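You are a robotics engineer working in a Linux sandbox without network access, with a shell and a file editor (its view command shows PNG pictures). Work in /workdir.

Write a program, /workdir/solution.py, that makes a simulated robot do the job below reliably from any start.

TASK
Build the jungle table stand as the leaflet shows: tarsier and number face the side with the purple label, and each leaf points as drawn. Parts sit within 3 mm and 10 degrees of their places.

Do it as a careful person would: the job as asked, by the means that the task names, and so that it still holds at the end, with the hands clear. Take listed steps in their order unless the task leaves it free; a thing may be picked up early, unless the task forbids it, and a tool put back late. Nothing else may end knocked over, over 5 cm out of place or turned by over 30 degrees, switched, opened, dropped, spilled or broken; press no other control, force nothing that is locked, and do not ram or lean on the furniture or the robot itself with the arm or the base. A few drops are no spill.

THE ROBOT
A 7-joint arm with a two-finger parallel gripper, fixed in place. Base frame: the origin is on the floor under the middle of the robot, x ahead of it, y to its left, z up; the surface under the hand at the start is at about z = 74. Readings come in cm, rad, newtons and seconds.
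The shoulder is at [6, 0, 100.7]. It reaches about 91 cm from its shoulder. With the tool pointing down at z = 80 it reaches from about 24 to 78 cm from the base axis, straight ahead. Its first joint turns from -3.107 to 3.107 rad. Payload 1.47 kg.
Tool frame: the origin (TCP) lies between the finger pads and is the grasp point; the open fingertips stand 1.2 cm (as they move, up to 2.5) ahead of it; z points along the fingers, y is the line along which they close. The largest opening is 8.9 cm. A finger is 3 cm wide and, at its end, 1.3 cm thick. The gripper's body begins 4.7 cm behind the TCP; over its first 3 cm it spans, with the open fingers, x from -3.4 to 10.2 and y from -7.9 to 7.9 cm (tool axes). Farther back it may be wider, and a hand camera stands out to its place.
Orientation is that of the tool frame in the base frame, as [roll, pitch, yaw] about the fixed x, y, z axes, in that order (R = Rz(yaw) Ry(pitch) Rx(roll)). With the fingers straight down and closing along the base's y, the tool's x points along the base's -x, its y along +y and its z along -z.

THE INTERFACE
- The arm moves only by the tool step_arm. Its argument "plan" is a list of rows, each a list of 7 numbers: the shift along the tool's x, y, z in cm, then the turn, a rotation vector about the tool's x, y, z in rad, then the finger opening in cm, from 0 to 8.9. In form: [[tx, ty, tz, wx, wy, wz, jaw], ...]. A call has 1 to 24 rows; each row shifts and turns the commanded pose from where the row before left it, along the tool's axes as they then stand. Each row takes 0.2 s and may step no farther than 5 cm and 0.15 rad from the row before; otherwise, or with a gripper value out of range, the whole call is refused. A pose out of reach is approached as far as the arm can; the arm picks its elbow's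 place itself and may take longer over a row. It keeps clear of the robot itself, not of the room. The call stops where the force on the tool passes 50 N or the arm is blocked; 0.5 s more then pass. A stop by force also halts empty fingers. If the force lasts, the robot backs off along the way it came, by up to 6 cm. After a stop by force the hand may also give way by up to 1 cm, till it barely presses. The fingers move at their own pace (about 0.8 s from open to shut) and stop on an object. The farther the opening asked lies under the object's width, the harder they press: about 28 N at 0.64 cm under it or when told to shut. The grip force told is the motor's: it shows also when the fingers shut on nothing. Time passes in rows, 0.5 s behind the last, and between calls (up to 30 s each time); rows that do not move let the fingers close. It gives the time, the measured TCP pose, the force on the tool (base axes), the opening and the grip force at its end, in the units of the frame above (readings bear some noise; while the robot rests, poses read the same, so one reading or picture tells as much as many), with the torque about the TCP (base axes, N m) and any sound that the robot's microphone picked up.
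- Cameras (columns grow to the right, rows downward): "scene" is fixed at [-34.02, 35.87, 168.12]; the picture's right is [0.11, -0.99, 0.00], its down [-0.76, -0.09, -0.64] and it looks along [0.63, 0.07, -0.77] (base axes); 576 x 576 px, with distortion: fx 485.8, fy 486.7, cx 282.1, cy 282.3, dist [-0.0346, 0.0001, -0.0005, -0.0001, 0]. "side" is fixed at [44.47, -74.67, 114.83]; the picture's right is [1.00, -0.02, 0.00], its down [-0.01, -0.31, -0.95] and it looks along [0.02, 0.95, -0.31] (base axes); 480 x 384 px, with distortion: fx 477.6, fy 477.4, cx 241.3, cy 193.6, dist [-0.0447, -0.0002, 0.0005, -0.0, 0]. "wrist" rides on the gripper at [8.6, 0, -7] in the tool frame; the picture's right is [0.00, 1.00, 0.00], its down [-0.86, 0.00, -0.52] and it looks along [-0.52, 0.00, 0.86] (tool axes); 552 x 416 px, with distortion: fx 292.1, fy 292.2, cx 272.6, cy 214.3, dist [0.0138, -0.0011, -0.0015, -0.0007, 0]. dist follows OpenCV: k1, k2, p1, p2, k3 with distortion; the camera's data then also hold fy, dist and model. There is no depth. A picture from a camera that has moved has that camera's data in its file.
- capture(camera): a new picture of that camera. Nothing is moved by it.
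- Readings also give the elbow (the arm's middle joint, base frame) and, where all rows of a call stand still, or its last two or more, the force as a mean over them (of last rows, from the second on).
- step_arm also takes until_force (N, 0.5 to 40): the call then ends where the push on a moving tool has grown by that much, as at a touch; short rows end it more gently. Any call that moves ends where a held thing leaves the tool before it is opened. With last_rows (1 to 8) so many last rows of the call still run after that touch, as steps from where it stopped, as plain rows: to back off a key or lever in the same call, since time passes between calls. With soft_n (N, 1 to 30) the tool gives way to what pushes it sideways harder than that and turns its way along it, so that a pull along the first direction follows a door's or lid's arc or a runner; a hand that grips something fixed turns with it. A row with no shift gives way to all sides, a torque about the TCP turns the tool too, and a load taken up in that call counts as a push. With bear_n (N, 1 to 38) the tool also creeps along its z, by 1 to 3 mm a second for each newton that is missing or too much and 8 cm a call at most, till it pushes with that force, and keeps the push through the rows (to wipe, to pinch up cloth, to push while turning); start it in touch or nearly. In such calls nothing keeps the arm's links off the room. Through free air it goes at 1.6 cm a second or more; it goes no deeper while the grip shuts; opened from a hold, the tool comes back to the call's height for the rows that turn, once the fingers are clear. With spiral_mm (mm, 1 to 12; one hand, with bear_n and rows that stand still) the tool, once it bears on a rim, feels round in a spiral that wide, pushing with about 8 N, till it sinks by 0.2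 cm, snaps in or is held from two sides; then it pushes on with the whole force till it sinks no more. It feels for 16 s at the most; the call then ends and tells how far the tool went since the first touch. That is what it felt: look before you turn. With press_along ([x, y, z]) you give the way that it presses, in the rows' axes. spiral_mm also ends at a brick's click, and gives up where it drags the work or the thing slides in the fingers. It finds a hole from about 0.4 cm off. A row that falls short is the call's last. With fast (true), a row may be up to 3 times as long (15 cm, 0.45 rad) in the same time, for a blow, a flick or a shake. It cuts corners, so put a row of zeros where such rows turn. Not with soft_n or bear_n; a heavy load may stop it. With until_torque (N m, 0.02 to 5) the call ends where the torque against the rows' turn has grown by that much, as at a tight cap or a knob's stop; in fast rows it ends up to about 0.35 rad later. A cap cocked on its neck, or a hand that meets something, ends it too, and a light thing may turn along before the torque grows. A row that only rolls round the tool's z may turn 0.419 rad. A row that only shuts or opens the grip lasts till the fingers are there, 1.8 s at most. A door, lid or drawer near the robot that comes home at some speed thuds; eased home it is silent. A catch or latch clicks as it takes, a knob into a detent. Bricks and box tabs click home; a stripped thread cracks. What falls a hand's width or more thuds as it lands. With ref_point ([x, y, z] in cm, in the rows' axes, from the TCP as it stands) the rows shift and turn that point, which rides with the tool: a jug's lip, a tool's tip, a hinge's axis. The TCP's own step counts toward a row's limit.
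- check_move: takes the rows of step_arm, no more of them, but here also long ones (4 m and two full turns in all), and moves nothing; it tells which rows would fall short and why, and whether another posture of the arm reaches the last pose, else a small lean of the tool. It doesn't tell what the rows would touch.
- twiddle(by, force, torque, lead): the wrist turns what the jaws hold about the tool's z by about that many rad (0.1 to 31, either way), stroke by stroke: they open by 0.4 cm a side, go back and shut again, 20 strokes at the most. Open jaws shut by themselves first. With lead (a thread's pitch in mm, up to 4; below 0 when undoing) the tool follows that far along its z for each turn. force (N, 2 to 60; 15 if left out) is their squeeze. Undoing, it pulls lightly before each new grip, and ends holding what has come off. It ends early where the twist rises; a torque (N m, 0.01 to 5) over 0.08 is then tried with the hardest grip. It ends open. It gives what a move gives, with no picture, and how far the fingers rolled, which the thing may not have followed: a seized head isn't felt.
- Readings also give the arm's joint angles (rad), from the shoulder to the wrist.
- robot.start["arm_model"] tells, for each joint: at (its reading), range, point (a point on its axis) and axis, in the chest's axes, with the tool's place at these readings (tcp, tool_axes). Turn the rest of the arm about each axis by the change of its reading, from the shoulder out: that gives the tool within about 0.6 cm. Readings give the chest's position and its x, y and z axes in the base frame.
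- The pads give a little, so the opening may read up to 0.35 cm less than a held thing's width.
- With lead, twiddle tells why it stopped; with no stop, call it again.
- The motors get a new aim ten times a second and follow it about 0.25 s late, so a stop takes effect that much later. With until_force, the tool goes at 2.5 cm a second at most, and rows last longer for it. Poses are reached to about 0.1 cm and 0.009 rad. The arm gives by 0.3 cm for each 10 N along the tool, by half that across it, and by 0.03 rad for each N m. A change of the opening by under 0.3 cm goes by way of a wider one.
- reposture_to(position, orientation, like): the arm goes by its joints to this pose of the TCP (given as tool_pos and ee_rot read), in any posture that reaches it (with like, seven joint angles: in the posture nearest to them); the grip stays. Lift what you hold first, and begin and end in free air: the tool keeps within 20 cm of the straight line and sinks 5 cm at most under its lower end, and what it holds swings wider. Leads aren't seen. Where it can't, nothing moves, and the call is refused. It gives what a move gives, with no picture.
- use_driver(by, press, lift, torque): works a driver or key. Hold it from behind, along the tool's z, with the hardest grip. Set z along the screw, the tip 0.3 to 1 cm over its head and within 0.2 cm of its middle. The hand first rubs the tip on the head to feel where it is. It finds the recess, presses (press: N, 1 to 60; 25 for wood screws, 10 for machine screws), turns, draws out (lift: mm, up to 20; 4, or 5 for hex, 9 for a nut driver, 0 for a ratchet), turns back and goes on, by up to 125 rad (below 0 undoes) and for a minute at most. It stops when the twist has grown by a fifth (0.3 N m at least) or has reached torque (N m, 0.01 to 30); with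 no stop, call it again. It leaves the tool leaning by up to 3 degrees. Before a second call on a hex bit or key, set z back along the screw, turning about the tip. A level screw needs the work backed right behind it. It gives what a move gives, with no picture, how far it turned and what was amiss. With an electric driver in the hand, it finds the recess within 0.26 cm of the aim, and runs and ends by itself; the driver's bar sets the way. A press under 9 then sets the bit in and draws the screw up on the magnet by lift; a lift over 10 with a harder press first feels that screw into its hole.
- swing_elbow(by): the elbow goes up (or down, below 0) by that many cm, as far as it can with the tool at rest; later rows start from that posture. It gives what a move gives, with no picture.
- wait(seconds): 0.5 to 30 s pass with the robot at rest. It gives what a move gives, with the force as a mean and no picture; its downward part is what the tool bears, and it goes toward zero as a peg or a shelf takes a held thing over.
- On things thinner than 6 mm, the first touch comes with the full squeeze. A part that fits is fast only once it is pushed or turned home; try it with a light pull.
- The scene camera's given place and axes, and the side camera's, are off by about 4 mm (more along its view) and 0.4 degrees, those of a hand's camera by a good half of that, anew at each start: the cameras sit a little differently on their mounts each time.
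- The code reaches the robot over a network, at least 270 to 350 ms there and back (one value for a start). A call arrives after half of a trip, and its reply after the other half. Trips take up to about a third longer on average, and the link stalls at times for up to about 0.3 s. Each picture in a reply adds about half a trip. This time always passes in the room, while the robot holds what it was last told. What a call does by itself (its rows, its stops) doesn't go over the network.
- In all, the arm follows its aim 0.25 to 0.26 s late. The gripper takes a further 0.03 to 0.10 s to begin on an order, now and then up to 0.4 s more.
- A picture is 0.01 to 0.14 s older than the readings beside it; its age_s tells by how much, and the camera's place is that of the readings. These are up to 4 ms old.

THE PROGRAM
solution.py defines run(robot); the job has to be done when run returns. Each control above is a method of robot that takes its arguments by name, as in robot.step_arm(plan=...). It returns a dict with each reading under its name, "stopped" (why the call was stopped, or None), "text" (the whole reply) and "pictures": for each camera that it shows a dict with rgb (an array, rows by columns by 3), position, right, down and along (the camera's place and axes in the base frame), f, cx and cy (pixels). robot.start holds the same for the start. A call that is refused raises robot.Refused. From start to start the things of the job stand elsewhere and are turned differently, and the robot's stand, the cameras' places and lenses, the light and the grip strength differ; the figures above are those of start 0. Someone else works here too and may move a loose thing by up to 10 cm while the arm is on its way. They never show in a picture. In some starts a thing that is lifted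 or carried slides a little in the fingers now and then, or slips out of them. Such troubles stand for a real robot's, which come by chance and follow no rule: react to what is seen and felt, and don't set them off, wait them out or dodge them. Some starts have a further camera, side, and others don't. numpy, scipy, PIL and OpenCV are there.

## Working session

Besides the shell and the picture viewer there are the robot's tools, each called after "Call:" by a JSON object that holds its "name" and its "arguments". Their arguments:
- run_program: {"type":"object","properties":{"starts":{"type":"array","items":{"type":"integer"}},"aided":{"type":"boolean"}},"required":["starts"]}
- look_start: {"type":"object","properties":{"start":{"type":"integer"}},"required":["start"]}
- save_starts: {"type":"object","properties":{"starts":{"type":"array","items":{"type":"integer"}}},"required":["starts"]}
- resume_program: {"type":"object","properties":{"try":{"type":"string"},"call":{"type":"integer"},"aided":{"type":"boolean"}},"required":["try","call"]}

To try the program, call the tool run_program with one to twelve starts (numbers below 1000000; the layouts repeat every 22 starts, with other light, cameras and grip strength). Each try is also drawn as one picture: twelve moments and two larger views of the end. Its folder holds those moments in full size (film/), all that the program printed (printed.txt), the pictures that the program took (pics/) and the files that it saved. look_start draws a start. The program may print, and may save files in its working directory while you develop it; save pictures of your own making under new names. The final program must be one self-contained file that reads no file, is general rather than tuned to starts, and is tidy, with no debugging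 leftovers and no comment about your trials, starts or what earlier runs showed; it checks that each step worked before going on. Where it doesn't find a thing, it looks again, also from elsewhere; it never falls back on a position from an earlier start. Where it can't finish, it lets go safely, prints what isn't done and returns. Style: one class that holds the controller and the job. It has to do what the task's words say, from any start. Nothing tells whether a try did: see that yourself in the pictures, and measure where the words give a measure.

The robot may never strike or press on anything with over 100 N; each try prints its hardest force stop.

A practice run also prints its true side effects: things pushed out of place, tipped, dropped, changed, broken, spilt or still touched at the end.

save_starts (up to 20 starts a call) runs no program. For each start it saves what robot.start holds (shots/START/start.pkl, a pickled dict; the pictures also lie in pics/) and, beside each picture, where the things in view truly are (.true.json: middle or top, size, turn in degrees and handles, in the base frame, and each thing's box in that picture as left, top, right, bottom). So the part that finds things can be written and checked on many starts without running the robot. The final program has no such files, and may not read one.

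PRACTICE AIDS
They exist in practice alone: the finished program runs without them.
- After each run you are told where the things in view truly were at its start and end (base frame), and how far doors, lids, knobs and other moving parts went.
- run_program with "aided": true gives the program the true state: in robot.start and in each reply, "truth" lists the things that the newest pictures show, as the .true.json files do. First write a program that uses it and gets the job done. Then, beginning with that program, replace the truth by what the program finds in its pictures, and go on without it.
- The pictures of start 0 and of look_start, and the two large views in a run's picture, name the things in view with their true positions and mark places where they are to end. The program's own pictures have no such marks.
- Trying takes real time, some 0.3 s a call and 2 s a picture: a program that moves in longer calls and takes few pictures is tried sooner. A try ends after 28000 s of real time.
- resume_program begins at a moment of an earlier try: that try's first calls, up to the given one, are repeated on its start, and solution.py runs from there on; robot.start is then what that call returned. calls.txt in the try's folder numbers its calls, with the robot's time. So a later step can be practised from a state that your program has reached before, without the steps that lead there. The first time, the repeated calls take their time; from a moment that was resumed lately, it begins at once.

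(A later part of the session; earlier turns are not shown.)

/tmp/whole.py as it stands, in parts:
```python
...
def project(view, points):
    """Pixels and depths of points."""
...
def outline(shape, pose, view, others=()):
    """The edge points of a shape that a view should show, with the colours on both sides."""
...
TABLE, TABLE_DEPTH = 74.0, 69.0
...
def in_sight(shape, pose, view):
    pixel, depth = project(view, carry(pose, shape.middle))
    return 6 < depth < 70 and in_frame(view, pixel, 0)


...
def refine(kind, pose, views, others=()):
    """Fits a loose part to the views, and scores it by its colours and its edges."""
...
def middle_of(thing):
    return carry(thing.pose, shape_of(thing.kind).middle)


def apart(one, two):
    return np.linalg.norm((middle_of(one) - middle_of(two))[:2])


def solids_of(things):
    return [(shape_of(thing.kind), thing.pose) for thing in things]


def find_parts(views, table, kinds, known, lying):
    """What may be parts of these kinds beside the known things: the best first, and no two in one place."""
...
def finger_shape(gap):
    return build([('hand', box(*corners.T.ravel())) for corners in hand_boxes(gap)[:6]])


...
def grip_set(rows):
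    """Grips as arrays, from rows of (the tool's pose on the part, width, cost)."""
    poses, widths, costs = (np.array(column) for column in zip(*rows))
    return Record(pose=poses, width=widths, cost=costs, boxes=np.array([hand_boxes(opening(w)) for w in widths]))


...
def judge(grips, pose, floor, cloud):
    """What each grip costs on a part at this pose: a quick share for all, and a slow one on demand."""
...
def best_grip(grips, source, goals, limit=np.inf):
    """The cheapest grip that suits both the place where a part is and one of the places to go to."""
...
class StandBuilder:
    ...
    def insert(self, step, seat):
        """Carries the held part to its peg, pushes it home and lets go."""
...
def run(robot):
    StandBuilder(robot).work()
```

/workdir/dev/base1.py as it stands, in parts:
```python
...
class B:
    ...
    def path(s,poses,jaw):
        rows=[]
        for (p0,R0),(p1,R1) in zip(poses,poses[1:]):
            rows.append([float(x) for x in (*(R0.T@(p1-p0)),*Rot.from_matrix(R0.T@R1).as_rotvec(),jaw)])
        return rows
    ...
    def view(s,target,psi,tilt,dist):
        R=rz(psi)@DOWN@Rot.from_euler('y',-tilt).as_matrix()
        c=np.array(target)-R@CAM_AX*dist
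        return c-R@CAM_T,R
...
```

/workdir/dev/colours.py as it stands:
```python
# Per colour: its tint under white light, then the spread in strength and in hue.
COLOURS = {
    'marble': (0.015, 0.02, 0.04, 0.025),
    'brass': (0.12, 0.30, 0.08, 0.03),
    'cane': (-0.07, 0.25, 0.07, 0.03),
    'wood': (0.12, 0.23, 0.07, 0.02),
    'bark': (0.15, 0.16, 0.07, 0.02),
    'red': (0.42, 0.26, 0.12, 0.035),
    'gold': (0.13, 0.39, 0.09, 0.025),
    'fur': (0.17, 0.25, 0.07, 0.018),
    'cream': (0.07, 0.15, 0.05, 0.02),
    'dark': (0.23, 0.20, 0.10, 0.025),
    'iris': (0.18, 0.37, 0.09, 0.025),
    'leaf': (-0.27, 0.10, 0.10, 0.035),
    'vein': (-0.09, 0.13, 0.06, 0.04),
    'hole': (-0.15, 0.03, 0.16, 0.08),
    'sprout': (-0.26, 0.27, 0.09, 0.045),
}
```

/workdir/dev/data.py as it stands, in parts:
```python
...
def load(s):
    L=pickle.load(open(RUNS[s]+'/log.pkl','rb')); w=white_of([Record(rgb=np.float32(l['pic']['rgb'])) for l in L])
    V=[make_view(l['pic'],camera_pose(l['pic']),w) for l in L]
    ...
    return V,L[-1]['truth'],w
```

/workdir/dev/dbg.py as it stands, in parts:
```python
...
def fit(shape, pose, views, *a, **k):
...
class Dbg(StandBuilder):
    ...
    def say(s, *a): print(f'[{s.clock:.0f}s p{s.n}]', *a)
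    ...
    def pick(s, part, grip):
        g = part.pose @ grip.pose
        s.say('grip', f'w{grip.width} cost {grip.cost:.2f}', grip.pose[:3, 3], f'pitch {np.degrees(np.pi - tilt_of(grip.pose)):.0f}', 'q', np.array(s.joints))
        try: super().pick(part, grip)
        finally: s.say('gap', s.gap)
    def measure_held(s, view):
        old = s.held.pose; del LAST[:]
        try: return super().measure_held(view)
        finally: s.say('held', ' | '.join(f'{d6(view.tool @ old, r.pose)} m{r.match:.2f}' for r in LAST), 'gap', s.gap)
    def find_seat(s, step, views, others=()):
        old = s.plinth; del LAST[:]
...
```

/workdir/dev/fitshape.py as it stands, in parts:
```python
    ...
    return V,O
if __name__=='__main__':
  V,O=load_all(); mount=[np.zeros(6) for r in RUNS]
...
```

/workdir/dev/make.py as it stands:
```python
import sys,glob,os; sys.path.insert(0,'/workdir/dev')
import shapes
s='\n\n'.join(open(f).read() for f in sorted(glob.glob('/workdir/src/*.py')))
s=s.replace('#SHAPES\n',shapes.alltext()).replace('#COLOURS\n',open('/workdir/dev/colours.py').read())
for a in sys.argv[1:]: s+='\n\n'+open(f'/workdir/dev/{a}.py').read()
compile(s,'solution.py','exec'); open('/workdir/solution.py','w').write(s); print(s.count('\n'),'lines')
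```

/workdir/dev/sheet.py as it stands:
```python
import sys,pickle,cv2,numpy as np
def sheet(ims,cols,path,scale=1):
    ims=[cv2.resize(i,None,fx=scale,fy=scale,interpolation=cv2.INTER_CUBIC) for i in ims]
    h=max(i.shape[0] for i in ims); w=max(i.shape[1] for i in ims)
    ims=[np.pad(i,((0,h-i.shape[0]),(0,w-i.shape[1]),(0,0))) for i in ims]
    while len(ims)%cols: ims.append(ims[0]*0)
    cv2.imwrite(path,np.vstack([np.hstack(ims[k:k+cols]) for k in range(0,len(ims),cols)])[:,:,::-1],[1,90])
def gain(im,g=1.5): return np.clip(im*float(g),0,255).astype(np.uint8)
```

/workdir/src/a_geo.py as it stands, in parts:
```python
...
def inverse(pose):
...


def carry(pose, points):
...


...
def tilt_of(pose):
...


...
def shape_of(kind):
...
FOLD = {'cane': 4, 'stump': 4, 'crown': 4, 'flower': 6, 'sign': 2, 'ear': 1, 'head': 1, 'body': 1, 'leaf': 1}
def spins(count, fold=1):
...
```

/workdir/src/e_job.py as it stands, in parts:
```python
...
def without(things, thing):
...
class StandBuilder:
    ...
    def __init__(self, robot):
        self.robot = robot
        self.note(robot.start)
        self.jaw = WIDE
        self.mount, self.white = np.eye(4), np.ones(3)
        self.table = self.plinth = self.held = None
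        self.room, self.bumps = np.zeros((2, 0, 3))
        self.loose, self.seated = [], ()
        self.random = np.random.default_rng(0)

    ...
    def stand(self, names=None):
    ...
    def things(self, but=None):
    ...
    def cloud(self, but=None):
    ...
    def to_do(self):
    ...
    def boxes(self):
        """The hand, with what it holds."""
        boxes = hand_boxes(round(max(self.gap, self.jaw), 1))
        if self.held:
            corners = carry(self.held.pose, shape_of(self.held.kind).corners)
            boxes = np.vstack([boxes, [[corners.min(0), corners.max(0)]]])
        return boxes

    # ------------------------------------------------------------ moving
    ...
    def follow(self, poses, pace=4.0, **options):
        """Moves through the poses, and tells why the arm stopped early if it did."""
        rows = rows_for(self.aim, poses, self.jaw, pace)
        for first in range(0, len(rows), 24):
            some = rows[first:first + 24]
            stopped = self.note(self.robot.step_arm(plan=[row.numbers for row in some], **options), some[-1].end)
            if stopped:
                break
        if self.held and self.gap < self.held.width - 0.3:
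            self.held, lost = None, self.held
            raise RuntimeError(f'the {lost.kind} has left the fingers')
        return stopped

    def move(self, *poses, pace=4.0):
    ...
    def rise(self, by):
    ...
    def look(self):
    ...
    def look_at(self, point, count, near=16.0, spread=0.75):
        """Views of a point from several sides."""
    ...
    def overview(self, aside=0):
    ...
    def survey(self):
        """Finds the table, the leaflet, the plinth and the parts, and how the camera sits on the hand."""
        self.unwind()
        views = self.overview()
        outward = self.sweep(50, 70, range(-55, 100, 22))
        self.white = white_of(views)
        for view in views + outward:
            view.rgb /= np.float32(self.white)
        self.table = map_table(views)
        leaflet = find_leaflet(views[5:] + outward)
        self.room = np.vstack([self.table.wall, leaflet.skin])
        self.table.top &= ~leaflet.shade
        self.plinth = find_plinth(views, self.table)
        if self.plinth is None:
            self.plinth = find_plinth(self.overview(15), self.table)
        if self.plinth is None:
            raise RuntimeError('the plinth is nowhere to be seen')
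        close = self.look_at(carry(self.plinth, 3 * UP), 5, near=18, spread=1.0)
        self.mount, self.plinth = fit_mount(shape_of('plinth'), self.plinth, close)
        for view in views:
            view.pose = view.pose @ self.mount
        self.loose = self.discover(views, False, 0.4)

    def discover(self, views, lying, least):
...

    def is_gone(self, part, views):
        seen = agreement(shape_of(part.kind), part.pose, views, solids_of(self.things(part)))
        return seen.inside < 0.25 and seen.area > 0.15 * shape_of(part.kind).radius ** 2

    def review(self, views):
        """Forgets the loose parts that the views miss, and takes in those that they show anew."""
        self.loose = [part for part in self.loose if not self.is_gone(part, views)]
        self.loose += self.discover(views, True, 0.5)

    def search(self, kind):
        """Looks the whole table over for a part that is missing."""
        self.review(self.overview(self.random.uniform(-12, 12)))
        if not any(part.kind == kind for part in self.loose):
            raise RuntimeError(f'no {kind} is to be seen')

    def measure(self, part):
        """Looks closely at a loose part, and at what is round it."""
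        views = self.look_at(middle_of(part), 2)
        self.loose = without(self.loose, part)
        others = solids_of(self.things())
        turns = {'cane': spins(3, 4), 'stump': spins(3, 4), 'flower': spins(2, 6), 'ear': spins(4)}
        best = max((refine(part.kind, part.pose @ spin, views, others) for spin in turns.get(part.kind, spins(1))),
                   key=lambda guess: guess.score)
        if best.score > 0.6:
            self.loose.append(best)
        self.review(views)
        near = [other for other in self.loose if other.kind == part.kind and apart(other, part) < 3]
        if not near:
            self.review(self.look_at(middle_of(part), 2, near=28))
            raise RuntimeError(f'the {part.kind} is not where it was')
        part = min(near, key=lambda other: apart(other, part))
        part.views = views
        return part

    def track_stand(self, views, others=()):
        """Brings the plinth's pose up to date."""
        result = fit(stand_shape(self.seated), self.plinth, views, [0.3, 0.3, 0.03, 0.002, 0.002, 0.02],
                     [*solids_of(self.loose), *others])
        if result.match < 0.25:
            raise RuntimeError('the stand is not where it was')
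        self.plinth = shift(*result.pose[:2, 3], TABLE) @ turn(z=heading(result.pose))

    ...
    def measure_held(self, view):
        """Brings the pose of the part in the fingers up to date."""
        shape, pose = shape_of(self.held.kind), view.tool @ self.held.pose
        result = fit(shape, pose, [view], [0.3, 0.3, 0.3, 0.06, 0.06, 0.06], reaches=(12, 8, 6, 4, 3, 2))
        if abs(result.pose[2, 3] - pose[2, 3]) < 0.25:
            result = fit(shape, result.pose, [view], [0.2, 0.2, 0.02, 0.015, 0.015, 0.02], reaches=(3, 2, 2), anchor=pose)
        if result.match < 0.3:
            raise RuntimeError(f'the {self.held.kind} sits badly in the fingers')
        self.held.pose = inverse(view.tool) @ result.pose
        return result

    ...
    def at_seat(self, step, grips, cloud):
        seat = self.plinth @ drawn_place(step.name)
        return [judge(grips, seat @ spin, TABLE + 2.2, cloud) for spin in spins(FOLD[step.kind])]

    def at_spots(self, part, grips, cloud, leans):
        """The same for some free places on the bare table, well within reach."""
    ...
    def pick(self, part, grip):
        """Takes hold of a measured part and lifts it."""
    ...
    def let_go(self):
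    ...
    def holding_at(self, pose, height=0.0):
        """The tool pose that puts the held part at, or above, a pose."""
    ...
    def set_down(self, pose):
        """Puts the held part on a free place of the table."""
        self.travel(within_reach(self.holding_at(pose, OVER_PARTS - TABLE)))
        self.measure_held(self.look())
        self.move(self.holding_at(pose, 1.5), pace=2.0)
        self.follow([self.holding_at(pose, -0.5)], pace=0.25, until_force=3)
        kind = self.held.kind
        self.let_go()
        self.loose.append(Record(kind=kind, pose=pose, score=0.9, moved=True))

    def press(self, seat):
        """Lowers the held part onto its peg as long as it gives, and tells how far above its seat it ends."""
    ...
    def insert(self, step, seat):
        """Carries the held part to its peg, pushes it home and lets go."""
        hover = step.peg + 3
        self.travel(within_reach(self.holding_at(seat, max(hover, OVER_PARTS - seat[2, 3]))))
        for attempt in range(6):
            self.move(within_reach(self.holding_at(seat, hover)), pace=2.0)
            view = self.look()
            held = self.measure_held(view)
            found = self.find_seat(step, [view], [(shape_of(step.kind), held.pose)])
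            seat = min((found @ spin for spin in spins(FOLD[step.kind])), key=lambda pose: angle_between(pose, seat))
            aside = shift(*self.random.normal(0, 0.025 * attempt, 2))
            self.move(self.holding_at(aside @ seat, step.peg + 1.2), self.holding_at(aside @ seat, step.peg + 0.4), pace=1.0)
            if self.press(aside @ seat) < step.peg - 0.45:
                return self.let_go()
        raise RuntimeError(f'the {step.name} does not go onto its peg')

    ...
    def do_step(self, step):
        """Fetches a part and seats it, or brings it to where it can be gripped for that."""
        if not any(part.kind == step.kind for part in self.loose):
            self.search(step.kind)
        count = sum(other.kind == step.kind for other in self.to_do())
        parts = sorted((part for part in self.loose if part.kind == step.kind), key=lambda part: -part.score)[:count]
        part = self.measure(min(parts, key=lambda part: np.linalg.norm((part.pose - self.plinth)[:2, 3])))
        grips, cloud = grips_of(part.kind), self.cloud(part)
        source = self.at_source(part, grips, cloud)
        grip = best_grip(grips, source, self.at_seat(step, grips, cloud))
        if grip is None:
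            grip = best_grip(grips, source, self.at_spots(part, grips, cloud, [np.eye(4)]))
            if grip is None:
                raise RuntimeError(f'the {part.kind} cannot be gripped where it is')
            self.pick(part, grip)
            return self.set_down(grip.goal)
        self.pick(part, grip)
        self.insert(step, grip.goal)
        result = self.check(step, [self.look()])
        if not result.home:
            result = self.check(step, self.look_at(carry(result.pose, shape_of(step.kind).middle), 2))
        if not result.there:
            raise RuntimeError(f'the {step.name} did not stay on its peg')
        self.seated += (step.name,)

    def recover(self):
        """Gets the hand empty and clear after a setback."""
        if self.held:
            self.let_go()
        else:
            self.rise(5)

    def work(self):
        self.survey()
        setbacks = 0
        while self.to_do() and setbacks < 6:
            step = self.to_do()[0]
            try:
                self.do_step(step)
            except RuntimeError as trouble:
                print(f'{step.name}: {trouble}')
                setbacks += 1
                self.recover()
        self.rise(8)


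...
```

```bash
cd /workdir && head -40 runs/017_start1/printed.txt; cat > dev/show.py <<'EOF'
from lib import *
def loadlog(run):
    d=pickle.load(open(glob.glob(f'/workdir/runs/{run}*/log.pkl')[0],'rb')); V={}
    for l in d['log']:
        v=Record(rgb=cv2.imdecode(l['jpg'],1).astype(np.float32)/np.float32(d['log'][-1]['white']),pose=l['pose'],likeness=None,focal=l['focal'],centre=l['centre'],lens=l['lens'],tool=l['tool'],l=l)
        v.hand=[(finger_shape(round(l['gap'],1)),l['tool'])]; V[l['n']]=v
    return V,d
def overlay(v,items,scale=1.0,crop=None):
    im=gain(v.rgb,min(3,215/np.percentile(v.rgb.max(2),90)))
    x0,y0,x1,y1=crop or (0,0,552,416)
    im=cv2.resize(im[y0:y1,x0:x1],None,fx=scale,fy=scale,interpolation=cv2.INTER_CUBIC)
    for i,(sh,pose) in enumerate(items):
        if not in_sight(sh,pose,v): continue
        l=outline(sh,pose,v,items[:i]+items[i+1:])
        for u in (project(v,carry(pose,l.local))[0]-[x0,y0]+.5)*scale-.5: cv2.circle(im,(int(round(u[0]*8)),int(round(u[1]*8))),5,(0,255,255),-1,cv2.LINE_AA,3)
    cv2.putText(im,str(v.l['n']),(4,18),0,.6,(255,255,0),2)
    return im
def items_of(v):
    it=[(shape_of(k),p) for k,p in v.l['things']]
    if v.l['held']: it.append((shape_of(v.l['held'][0]),v.tool@v.l['held'][1]))
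    return it
if __name__=='__main__':
    V,d=loadlog(sys.argv[1]); ns=eval(sys.argv[2]); mode=sys.argv[3] if len(sys.argv)>3 else 'c'
    kw=dict(scale=1.8,crop=(156,110,396,380)) if 'c' in mode else {}
    sheet([overlay(V[n],[] if 'n' in mode else items_of(V[n]),**kw) for n in ns],min(len(ns),3),'/workdir/v/a.jpg')
EOF
cd dev; python3 show.py 017 "[36,37,49,50,51,53]"
```

```text
[125s p24] mount [0.06 0.02 0.02] [-0.   0.   0.2] plinth [40.57 -4.6  74.05] -2.8
[125s p24] parts leaf0.90@53,27 leaf0.89@42,28 sign0.86@69,-25 stump0.86@51,-35 leaf0.80@34,28 cane0.79@65,-6 body0.75@69,-48 flower0.72@62,-59 head0.72@59,-19 cane0.72@55,39 cane0.70@50,-15 cane0.68@61,37 cane0.68@52,-20 crown0.68@49,9 ear0.65@46,-19 flower0.64@37,-19 ear0.64@71,-14
[125s p24] ===== stump
[162s p26] measured stump 0.71 [ 51.12 -35.03  74.59] yaw -22 tilt 0 loose 18
[162s p26] grip w1.0 cost 0.14 [0.   0.   4.99] pitch 0 q [-0.47  0.46 -0.19  1.76  0.1   0.93 -1.61]
[199s p27] gap 0.98
[204s p28] held [-0.01 -0.    0.07] [-0.1  0.1  1.9] m0.42 | [-0.04  0.    0.  ] [ 0.  -0.1 -0. ] m0.47 gap 0.98
[204s p28] stand [-0.01 -0.01 -0.01] [0.  0.  0.1] m0.45
[209s p28] press left 0.10 [0.   0.03] [ 0.  -0.5  1. ]
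[212s p29] check [ 0.01 -0.02  0.07] [-0.1 -0.1 -0.4] m0.71 True True
[212s p29] ===== left flower
[223s p31] measured flower 0.68 [ 36.97 -19.31  74.08] yaw 23 tilt 0 loose 17
[223s p31] grip w2.8 cost 0.27 [0.   0.   3.67] pitch 0 q [-0.13 -0.14 -0.4   2.57 -0.08  0.7  -0.96]
[262s p32] gap 2.78
[268s p33] held [-0.04  0.01  0.  ] [-0.6  0.2 -0.3] m0.68 | [-0.04  0.02  0.  ] [-0.5  0.2 -0.2] m0.68 gap 2.78
[268s p33] stand [ 0.05 -0.01  0.03] [ 0.2  0.2 -0.1] m0.48
[273s p33] press left 0.09 [0.03 0.07] [1.  0.3 0.6]
[276s p34] check [ 0.01 -0.01  0.02] [-0.  -0.1  0.3] m0.82 True True
[276s p34] ===== right flower
[294s p36] measured flower 0.70 [ 62.09 -59.24  74.02] yaw 56 tilt 2 loose 16
[294s p36] grip w2.8 cost 2.78 [-0.08 -0.14  4.01] pitch 30 q [-0.7   0.77 -0.11  1.56  0.29  0.12 -0.22]
[327s p37] gap 4.0
right flower: the fingers did not close on the flower as they should
[329s p37] ===== right flower
right flower: the flower is not where it was
[395s p41] ===== right flower
[407s p43] measured flower 0.81 [ 53.88 -58.76  74.05] yaw -3 tilt 0 loose 17
[407s p43] grip w2.8 cost 1.75 [-0.01  0.02  3.77] pitch 20 q [-0.95  0.77  0.13  1.34 -0.15  0.69 -0.93]
[448s p44] gap 2.75
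[454s p45] held [ 0.03 -0.01  0.02] [-1.1 -1.3  0. ] m0.69 | [ 0.01 -0.    0.  ] [-0.9 -1.   0. ] m0.69 gap 2.75
[454s p45] stand [-0.06  0.04  0.05] [-0.   0.   0.2] m0.53
[458s p45] press left 0.04 [0.01 0.  ] [-1.1  0.9  0.5]
[462s p46] check [-0.02 -0.   -0.04] [ 0.1  0.1 -0.1] m0.88 True True
[462s p46] ===== body
[473s p48] measured body 0.59 [ 68.93 -48.02  74.07] yaw -87 tilt 0 loose 16
[473s p48] grip w1.0 cost 3.40 [-0.   -0.07  7.27] pitch 30 q [-0.72  0.86  0.18  1.15 -0.21  0.79 -1.43]
[502s p49] gap 1.0
[508s p50] held [ 0.07  0.43 -0.63] [ 7.  -0.1  0.9] m0.45 gap 1.0
[508s p50] stand [ 0.01 -0.05  0.01] [ 0.   0.  -0.1] m0.41 m0.60
[508s p50]   seat [ 0.02 -0.04  0.  ] [0. 0. 0.]
```

View /workdir/v/a.jpg

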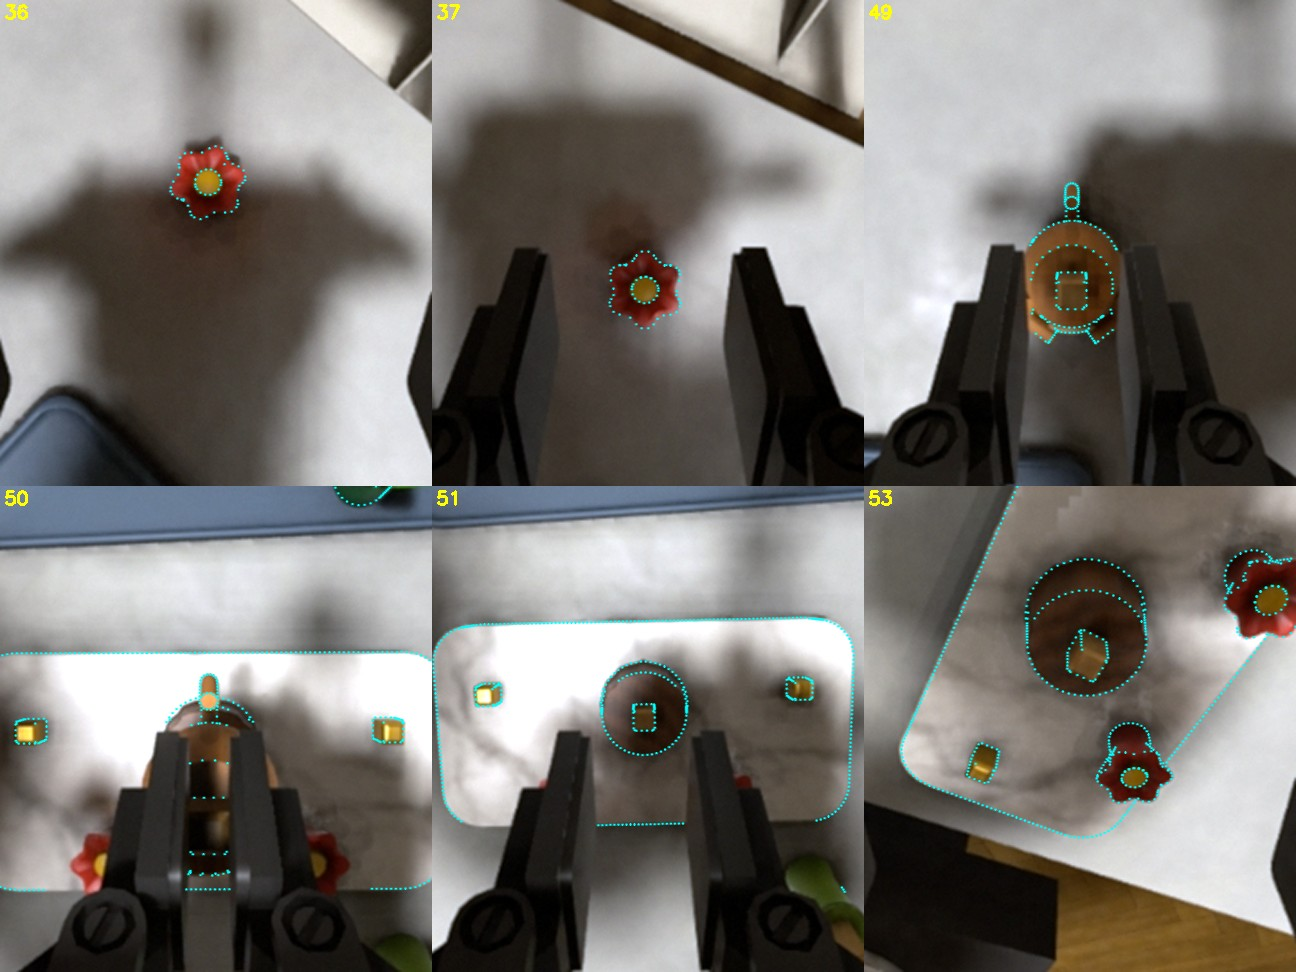

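```bash
cd /workdir/dev && cat > /tmp/q.py <<'EOF'
import sys; sys.path.insert(0,'/workdir/dev')
from show import *
import lib, cProfile, pstats
V,d=loadlog('017'); tb=d['table']
old=lib.try_poses
def tp(kind,rests,view,blob,floor):
    t=time.time(); r=old(kind,rests,view,blob,floor); print('   try',kind,view.l['n'],blob.pixel.round(),blob.point.round(),round(blob.area,1),round(max(x.score for x in r),2),round(time.time()-t,1)); return r
lib.try_poses=tp
def go():
  for a,b in ((25,26),(30,31),(47,48)):
    th=[Record(kind=k,pose=p) for k,p in V[b].l['things']]
    t=time.time(); F=find_parts([V[a],V[b]],tb,set(FOLD),th,True); print(a,b,round(time.time()-t,1),[(f.kind,round(f.score,2)) for f in F])
cProfile.run('go()','/tmp/prof'); pstats.Stats('/tmp/prof').sort_stats('cumtime').print_stats(14)
EOF
OMP_NUM_THREADS=1 python3 /tmp/q.py | cut -c1-150; python3 show.py 017 "[25,26,30,31,47,48]" f
```

```text
   try stump 25 [174.  56.] [ 61. -37.  76.] 3.3 0.09 0.4
   try head 25 [174.  56.] [ 61. -37.  76.] 3.3 0.02 2.5
   try ear 25 [174.  56.] [ 61. -37.  76.] 3.3 0.06 0.3
   try stump 25 [ 35. 213.] [ 61. -22.  76.] 7.2 0.31 0.5
   try body 25 [ 35. 213.] [ 61. -22.  76.] 7.2 0.49 1.1
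   try head 25 [ 35. 213.] [ 61. -22.  76.] 7.2 0.42 2.6
   try ear 25 [ 35. 213.] [ 61. -22.  76.] 7.2 0.56 0.3
   try ear 25 [524. 326.] [ 28. -45.  76.] 1.6 0.49 0.3
   try stump 25 [351. 391.] [ 28. -28.  76.] 2.9 0.15 0.3
   try head 25 [351. 391.] [ 28. -28.  76.] 2.9 0.36 2.2
   try ear 25 [351. 391.] [ 28. -28.  76.] 2.9 0.36 0.6
   try ear 26 [34. 49.] [ 48. -21.  76.] 0.9 0.46 0.4
   try ear 26 [  7. 126.] [ 43. -22.  76.] 1.9 0.01 0.4
   try stump 26 [442. 165.] [ 61. -39.  76.] 2.6 0.32 0.4
   try head 26 [442. 165.] [ 61. -39.  76.] 2.6 0.03 1.9
   try ear 26 [442. 165.] [ 61. -39.  76.] 2.6 0.04 0.4
   try stump 26 [494. 160.] [ 64. -41.  76.] 4.7 0.31 0.4
   try body 26 [494. 160.] [ 64. -41.  76.] 4.7 0.17 1.2
   try head 26 [494. 160.] [ 64. -41.  76.] 4.7 0.03 2.9
   try ear 26 [494. 160.] [ 64. -41.  76.] 4.7 0.04 0.4
   try ear 26 [ 21. 316.] [ 28. -30.  76.] 1.8 0.5 0.4
   try stump 26 [401. 412.] [ 46. -65.  76.] 2.9 0.11 0.3
   try head 26 [401. 412.] [ 46. -65.  76.] 2.9 0.06 2.4
   try ear 26 [401. 412.] [ 46. -65.  76.] 2.9 0.19 0.5
25 26 26.7 [('ear', np.float64(0.51))]
   try stump 30 [204. 159.] [ 42. -21.  76.] 24.9 0.55 0.4
   try body 30 [204. 159.] [ 42. -21.  76.] 24.9 0.38 1.1
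   try head 30 [204. 159.] [ 42. -21.  76.] 24.9 0.28 2.0
   try ear 30 [204. 159.] [ 42. -21.  76.] 24.9 0.62 0.3
   try stump 30 [486. 192.] [ 27. -27.  76.] 4.6 0.16 0.3
   try body 30 [486. 192.] [ 27. -27.  76.] 4.6 0.34 1.3
   try head 30 [486. 192.] [ 27. -27.  76.] 4.6 0.45 3.1
   try ear 30 [486. 192.] [ 27. -27.  76.] 4.6 0.36 0.4
   try stump 30 [313. 360.] [27. -8. 76.] 6.6 0.53 0.3
   try body 30 [313. 360.] [27. -8. 76.] 6.6 0.33 1.0
   try head 30 [313. 360.] [27. -8. 76.] 6.6 0.28 1.6
   try ear 30 [313. 360.] [27. -8. 76.] 6.6 0.49 0.3
   try sign 31 [261. 331.] [ 27. -24.  76.] 4.9 0.53 0.3
   try stump 31 [348. 119.] [ 44. -20.  76.] 20.5 0.56 0.4
   try body 31 [348. 119.] [ 44. -20.  76.] 20.5 0.46 1.5
   try head 31 [348. 119.] [ 44. -20.  76.] 20.5 0.35 3.3
   try ear 31 [348. 119.] [ 44. -20.  76.] 20.5 0.65 0.4
   try stump 31 [296. 187.] [ 40. -20.  76.] 6.9 0.44 0.4
   try body 31 [296. 187.] [ 40. -20.  76.] 6.9 0.25 1.4
   try head 31 [296. 187.] [ 40. -20.  76.] 6.9 0.16 2.9
   try ear 31 [296. 187.] [ 40. -20.  76.] 6.9 0.31 0.4
   try stump 31 [243. 189.] [ 38. -17.  76.] 2.4 0.39 0.3
   try head 31 [243. 189.] [ 38. -17.  76.] 2.4 0.12 2.7
   try ear 31 [243. 189.] [ 38. -17.  76.] 2.4 0.29 0.4
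   try ear 31 [ 17. 248.] [27. -6. 76.] 1.0 0.09 0.6
   try stump 31 [262. 331.] [ 27. -24.  76.] 6.5 0.33 0.4
   try body 31 [262. 331.] [ 27. -24.  76.] 6.5 0.46 1.2
   try head 31 [262. 331.] [ 27. -24.  76.] 6.5 0.48 2.6
   try ear 31 [262. 331.] [ 27. -24.  76.] 6.5 0.47 0.6
30 31 39.4 []
   try stump 47 [542.  35.] [ 68. -68.  76.] 8.4 0.11 0.6
   try body 47 [542.  35.] [ 68. -68.  76.] 8.4 0.08 1.6
   try head 47 [542.  35.] [ 68. -68.  76.] 8.4 0.03 4.3
   try ear 47 [542.  35.] [ 68. -68.  76.] 8.4 0.09 0.6
   try stump 47 [253. 176.] [ 72. -48.  76.] 11.7 0.44 0.4
   try body 47 [253. 176.] [ 72. -48.  76.] 11.7 0.58 1.3
   try head 47 [253. 176.] [ 72. -48.  76.] 11.7 0.51 2.8
   try ear 47 [253. 176.] [ 72. -48.  76.] 11.7 0.58 0.5
   try stump 47 [292. 271.] [ 65. -46.  76.] 13.1 0.4 0.3
   try body 47 [292. 271.] [ 65. -46.  76.] 13.1 0.61 1.0
   try head 47 [292. 271.] [ 65. -46.  76.] 13.1 0.53 2.4
   try ear 47 [292. 271.] [ 65. -46.  76.] 13.1 0.64 0.4
   try sign 48 [232. 405.] [ 50. -66.  76.] 5.3 0.37 0.2
   try stump 48 [213. 218.] [ 66. -46.  76.] 5.3 0.36 0.4
   try body 48 [213. 218.] [ 66. -46.  76.] 5.3 0.72 1.0
   try head 48 [213. 218.] [ 66. -46.  76.] 5.3 0.6 2.4
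   try ear 48 [213. 218.] [ 66. -46.  76.] 5.3 0.63 0.3
   try ear 48 [177. 255.] [ 62. -46.  76.] 1.3 0.06 0.5
   try stump 48 [285. 360.] [ 58. -66.  76.] 2.0 0.39 0.4
   try ear 48 [285. 360.] [ 58. -66.  76.] 2.0 0.39 0.4
   try stump 48 [236. 401.] [ 51. -66.  76.] 7.9 0.26 0.3
   try body 48 [236. 401.] [ 51. -66.  76.] 7.9 0.36 0.9
   try head 48 [236. 401.] [ 51. -66.  76.] 7.9 0.26 1.9
   try ear 48 [236. 401.] [ 51. -66.  76.] 7.9 0.44 0.3
47 48 29.5 [('ear', np.float64(0.31))]
Mon Dec 21 08:51:10 2026    /tmp/prof

         8057452 function calls (8057067 primitive calls) in 95.639 seconds

   Ordered by: cumulative time
   List reduced from 280 to 14 due to restriction <14>

   ncalls  tottime  percall  cumtime  percall filename:lineno(function)
        1    0.000    0.000   95.639   95.639 {built-in method builtins.exec}
        1    0.000    0.000   95.638   95.638 <string>:1(<module>)
        1    0.000    0.000   95.638   95.638 /tmp/q.py:9(go)
        3    0.020    0.007   95.638   31.879 /tmp/whole.py:743(find_parts)
       77    0.003    0.000   80.597    1.047 /tmp/q.py:6(tp)
       77    7.521    0.098   80.528    1.046 /tmp/whole.py:670(try_poses)
    11101    1.737    0.000   44.630    0.004 /tmp/whole.py:612(stencil)
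    11867   21.665    0.002   33.380    0.003 /tmp/whole.py:353(first_hits)
    40554   16.401    0.000   16.401    0.000 {matchTemplate}
      139    0.008    0.000   12.416    0.089 /tmp/whole.py:720(refine)
    32899    2.215    0.000   10.292    0.000 /tmp/whole.py:330(sight_lines)
      139    0.250    0.002    9.634    0.069 /tmp/whole.py:450(fit)
   215172    5.984    0.000    5.984    0.000 {method 'reduce' of 'numpy.ufunc' objects}
   114185    3.414    0.000    5.519    0.000 /tmp/whole.py:361(passing)
```

View /workdir/v/a.jpg

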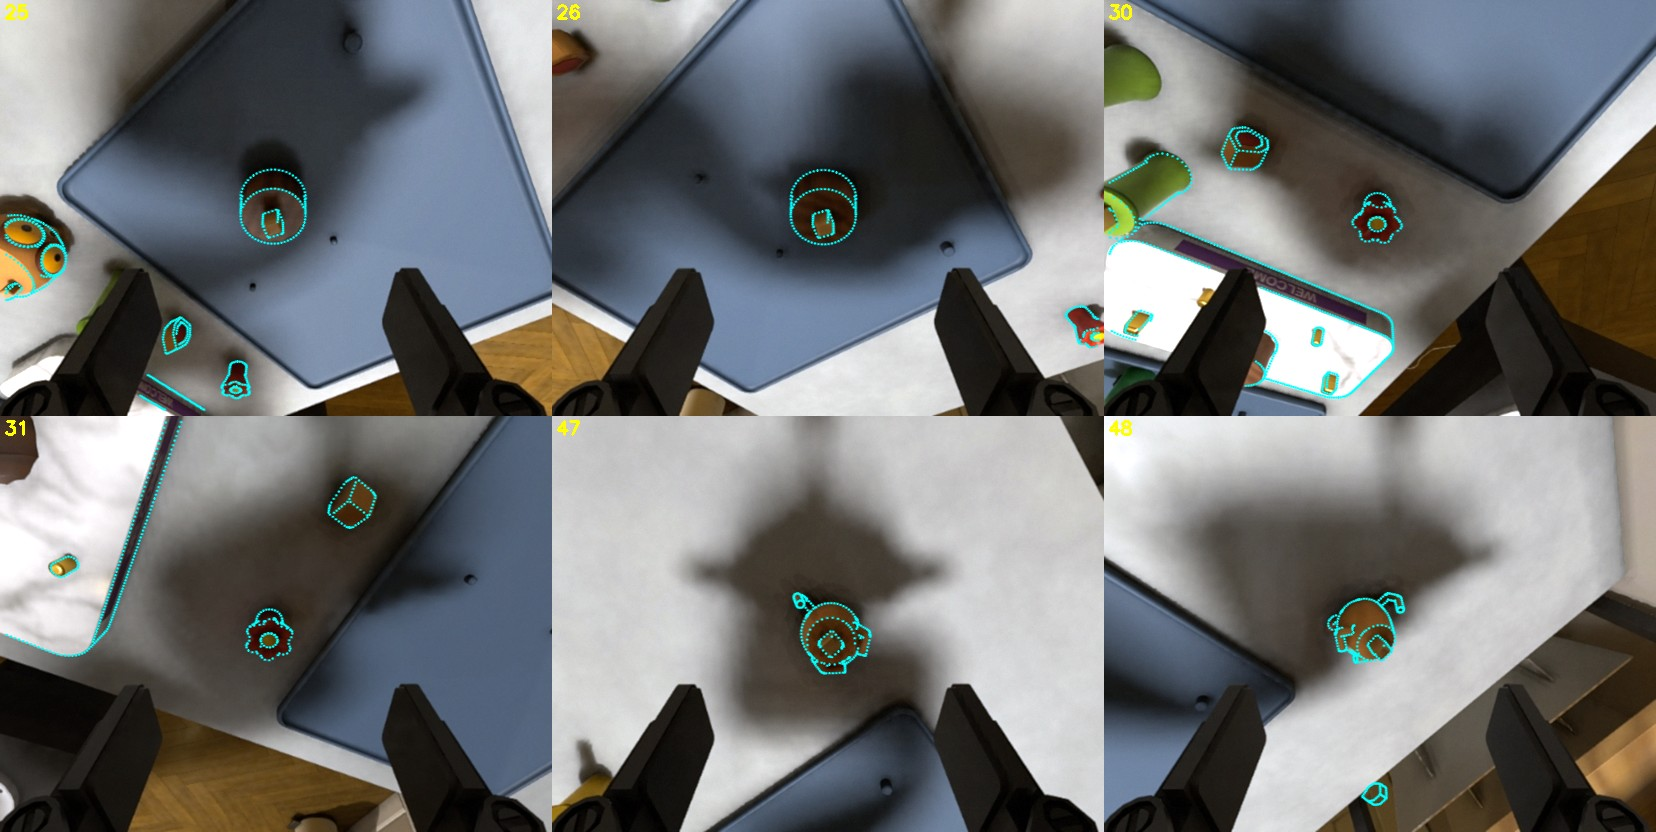

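```bash
cd /workdir && python3 - <<'EOF'
p='src/e_job.py'; s=open(p).read()
def rep(a,b,c=1):
    global s
    assert s.count(a)>=1,a
    s=s.replace(a,b)
def between(a,b,new):
    global s
    i=s.index(a); j=s.index(b,i); s=s[:i]+new+s[j:]
rep("self.table = self.plinth = self.held = None","self.table = self.plinth = self.held = self.lost_at = None")
rep("""            self.held, lost = None, self.held
""","""            self.held, self.lost_at, lost = None, self.tool[:3, 3], self.held
""")
between("        self.loose = self.discover(views, False, 0.4)","    def is_gone",'''        self.loose = [part for part in find_parts(views, self.table, FOLD, self.stand(), False) if part.score > 0.45]
        self.review(views)

    def missing(self, kind):
        """How many more parts of a kind are needed than are known."""
        return sum(step.kind == kind for step in self.to_do()) - sum(part.kind == kind for part in self.loose)

''')
between("    def review(self, views):","    def track_stand",'''    def review(self, views):
        """Forgets the loose parts that the views miss, and looks in them for the missing ones."""
        self.loose = [part for part in self.loose if not self.is_gone(part, views)]
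        kinds = [kind for kind in FOLD if self.missing(kind) > 0]
        for part in find_parts(views, self.table, kinds, self.things(), True) if kinds else []:
            if part.score > 0.45 and self.missing(part.kind) > 0:
                self.loose.append(part)

    def search(self, kind):
        """Looks for a missing part: first where it was lost, then all over the table."""
        if self.lost_at is not None:
            self.review(self.look_at(np.r_[self.lost_at[:2], TABLE], 2, near=28))
        self.lost_at = None
        if self.missing(kind) > 0:
            self.review(self.overview(self.random.uniform(-12, 12)))
        if not any(part.kind == kind for part in self.loose):
            raise RuntimeError(f'no {kind} is to be seen')

    def measure(self, part):
        """Looks closely at a loose part, and at what is round it."""
        views = self.look_at(middle_of(part), 2)
        others = self.things(part)
        turns = {'cane': spins(3, 4), 'stump': spins(3, 4), 'flower': spins(2, 6), 'ear': spins(4)}
        guesses = [refine(part.kind, part.pose @ spin, views, solids_of(others)) for spin in turns.get(part.kind, spins(1))]
        if max(guess.score for guess in guesses) < 0.65:
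            guesses += [guess for guess in find_parts(views, self.table, [part.kind], others, True) if apart(guess, part) < 12]
        best = max(guesses, key=lambda guess: guess.score)
        if best.score < 0.45:
            self.loose, self.lost_at = without(self.loose, part), middle_of(part)
            raise RuntimeError(f'the {part.kind} is not where it was')
        moved = apart(best, part) > 3
        part.pose, part.score, part.views = best.pose, best.score, views
        self.review(views)
        return self.measure(part) if moved else part

''')
between("        result = fit(shape, pose, [view], [0.3, 0.3, 0.3, 0.06","        if result.match < 0.3:",'''        result = fit(shape, pose, [view], [0.12, 0.12, 0.02, 0.01, 0.01, 0.02], reaches=(4, 3, 2, 2))
        slid = fit(shape, pose, [view], [0.3, 0.3, 0.4, 0.06, 0.06, 0.06], reaches=(12, 8, 6, 4, 3, 2))
        if slid.match > result.match + 0.12:
            result = slid
''')
rep("""        return [judge(grips, seat @ spin, TABLE + 2.2, cloud) for spin in spins(FOLD[step.kind])]
""","""        goals = [judge(grips, seat @ spin, TABLE + 2.2, cloud) for spin in spins(FOLD[step.kind])]
        for goal in goals:
            goal.cost += 4 * (grips.pose[:, 2, 0] - 0.17).clip(0)
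        return goals
""")
rep("if self.press(aside @ seat) < step.peg - 0.45:","if self.press(aside @ seat) < 0.3:")
rep("self.loose.append(Record(kind=kind, pose=pose, score=0.9, moved=True))","self.loose.append(Record(kind=kind, pose=pose, score=0.9, moved=True))")
rep("""        if not any(part.kind == step.kind for part in self.loose):
            self.search(step.kind)
        count""","""        if self.missing(step.kind) > 0:
            self.search(step.kind)
        count""")
rep("""        grip = best_grip(grips, source, self.at_seat(step, grips, cloud))
""","""        seats = self.at_seat(step, grips, cloud)
        ideal = best_grip(grips, Record(cost=0, crowding=lambda k: 0), seats)
        if ideal is None:
            raise RuntimeError('the hand has no room at the peg')
        grip = best_grip(grips, source, seats, np.inf if hasattr(part, 'moved') else ideal.cost + 2.5)
""")
rep("""        if self.held:
            self.let_go()
        else:
            self.rise(5)
""","""        self.rise(5)
        if self.held:
            part = Record(kind=self.held.kind, pose=self.tool @ self.held.pose)
            grips = grip_set([(inverse(self.held.pose), self.held.width, 0.0)])
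            grip = best_grip(grips, Record(cost=0, crowding=lambda k: 0), self.at_spots(part, grips, self.cloud(), [np.eye(4)]))
            self.set_down(grip.goal)
""")
rep("""        self.measure_held(self.look())
        self.move(self.holding_at(pose, 1.5)""","""        self.move(self.holding_at(pose, 1.5)""")
rep("""            raise RuntimeError(f'the {step.name} did not stay on its peg')""","""            self.lost_at = result.pose[:3, 3]
            raise RuntimeError(f'the {step.name} did not stay on its peg')""")
rep("setbacks < 6","setbacks < 8")
open(p,'w').write(s)
p='dev/dbg.py'; s=open(p).read()
rep("""        try: super().pick(part, grip)
        finally: s.say('gap', s.gap)
""","""        super().pick(part, grip)
    def set_jaw(s, w):
        super().set_jaw(w)
        if w == 0: s.say('gap', s.gap, s.reply['finger_force'])
    def set_down(s, pose):
        s.say('set down', pose[:3, 3], f'tilt {np.degrees(tilt_of(pose)):.0f}'); return super().set_down(pose)
""")
open(p,'w').write(s)
EOF
python3 dev/make.py dbg
```

```text
1527 lines
```

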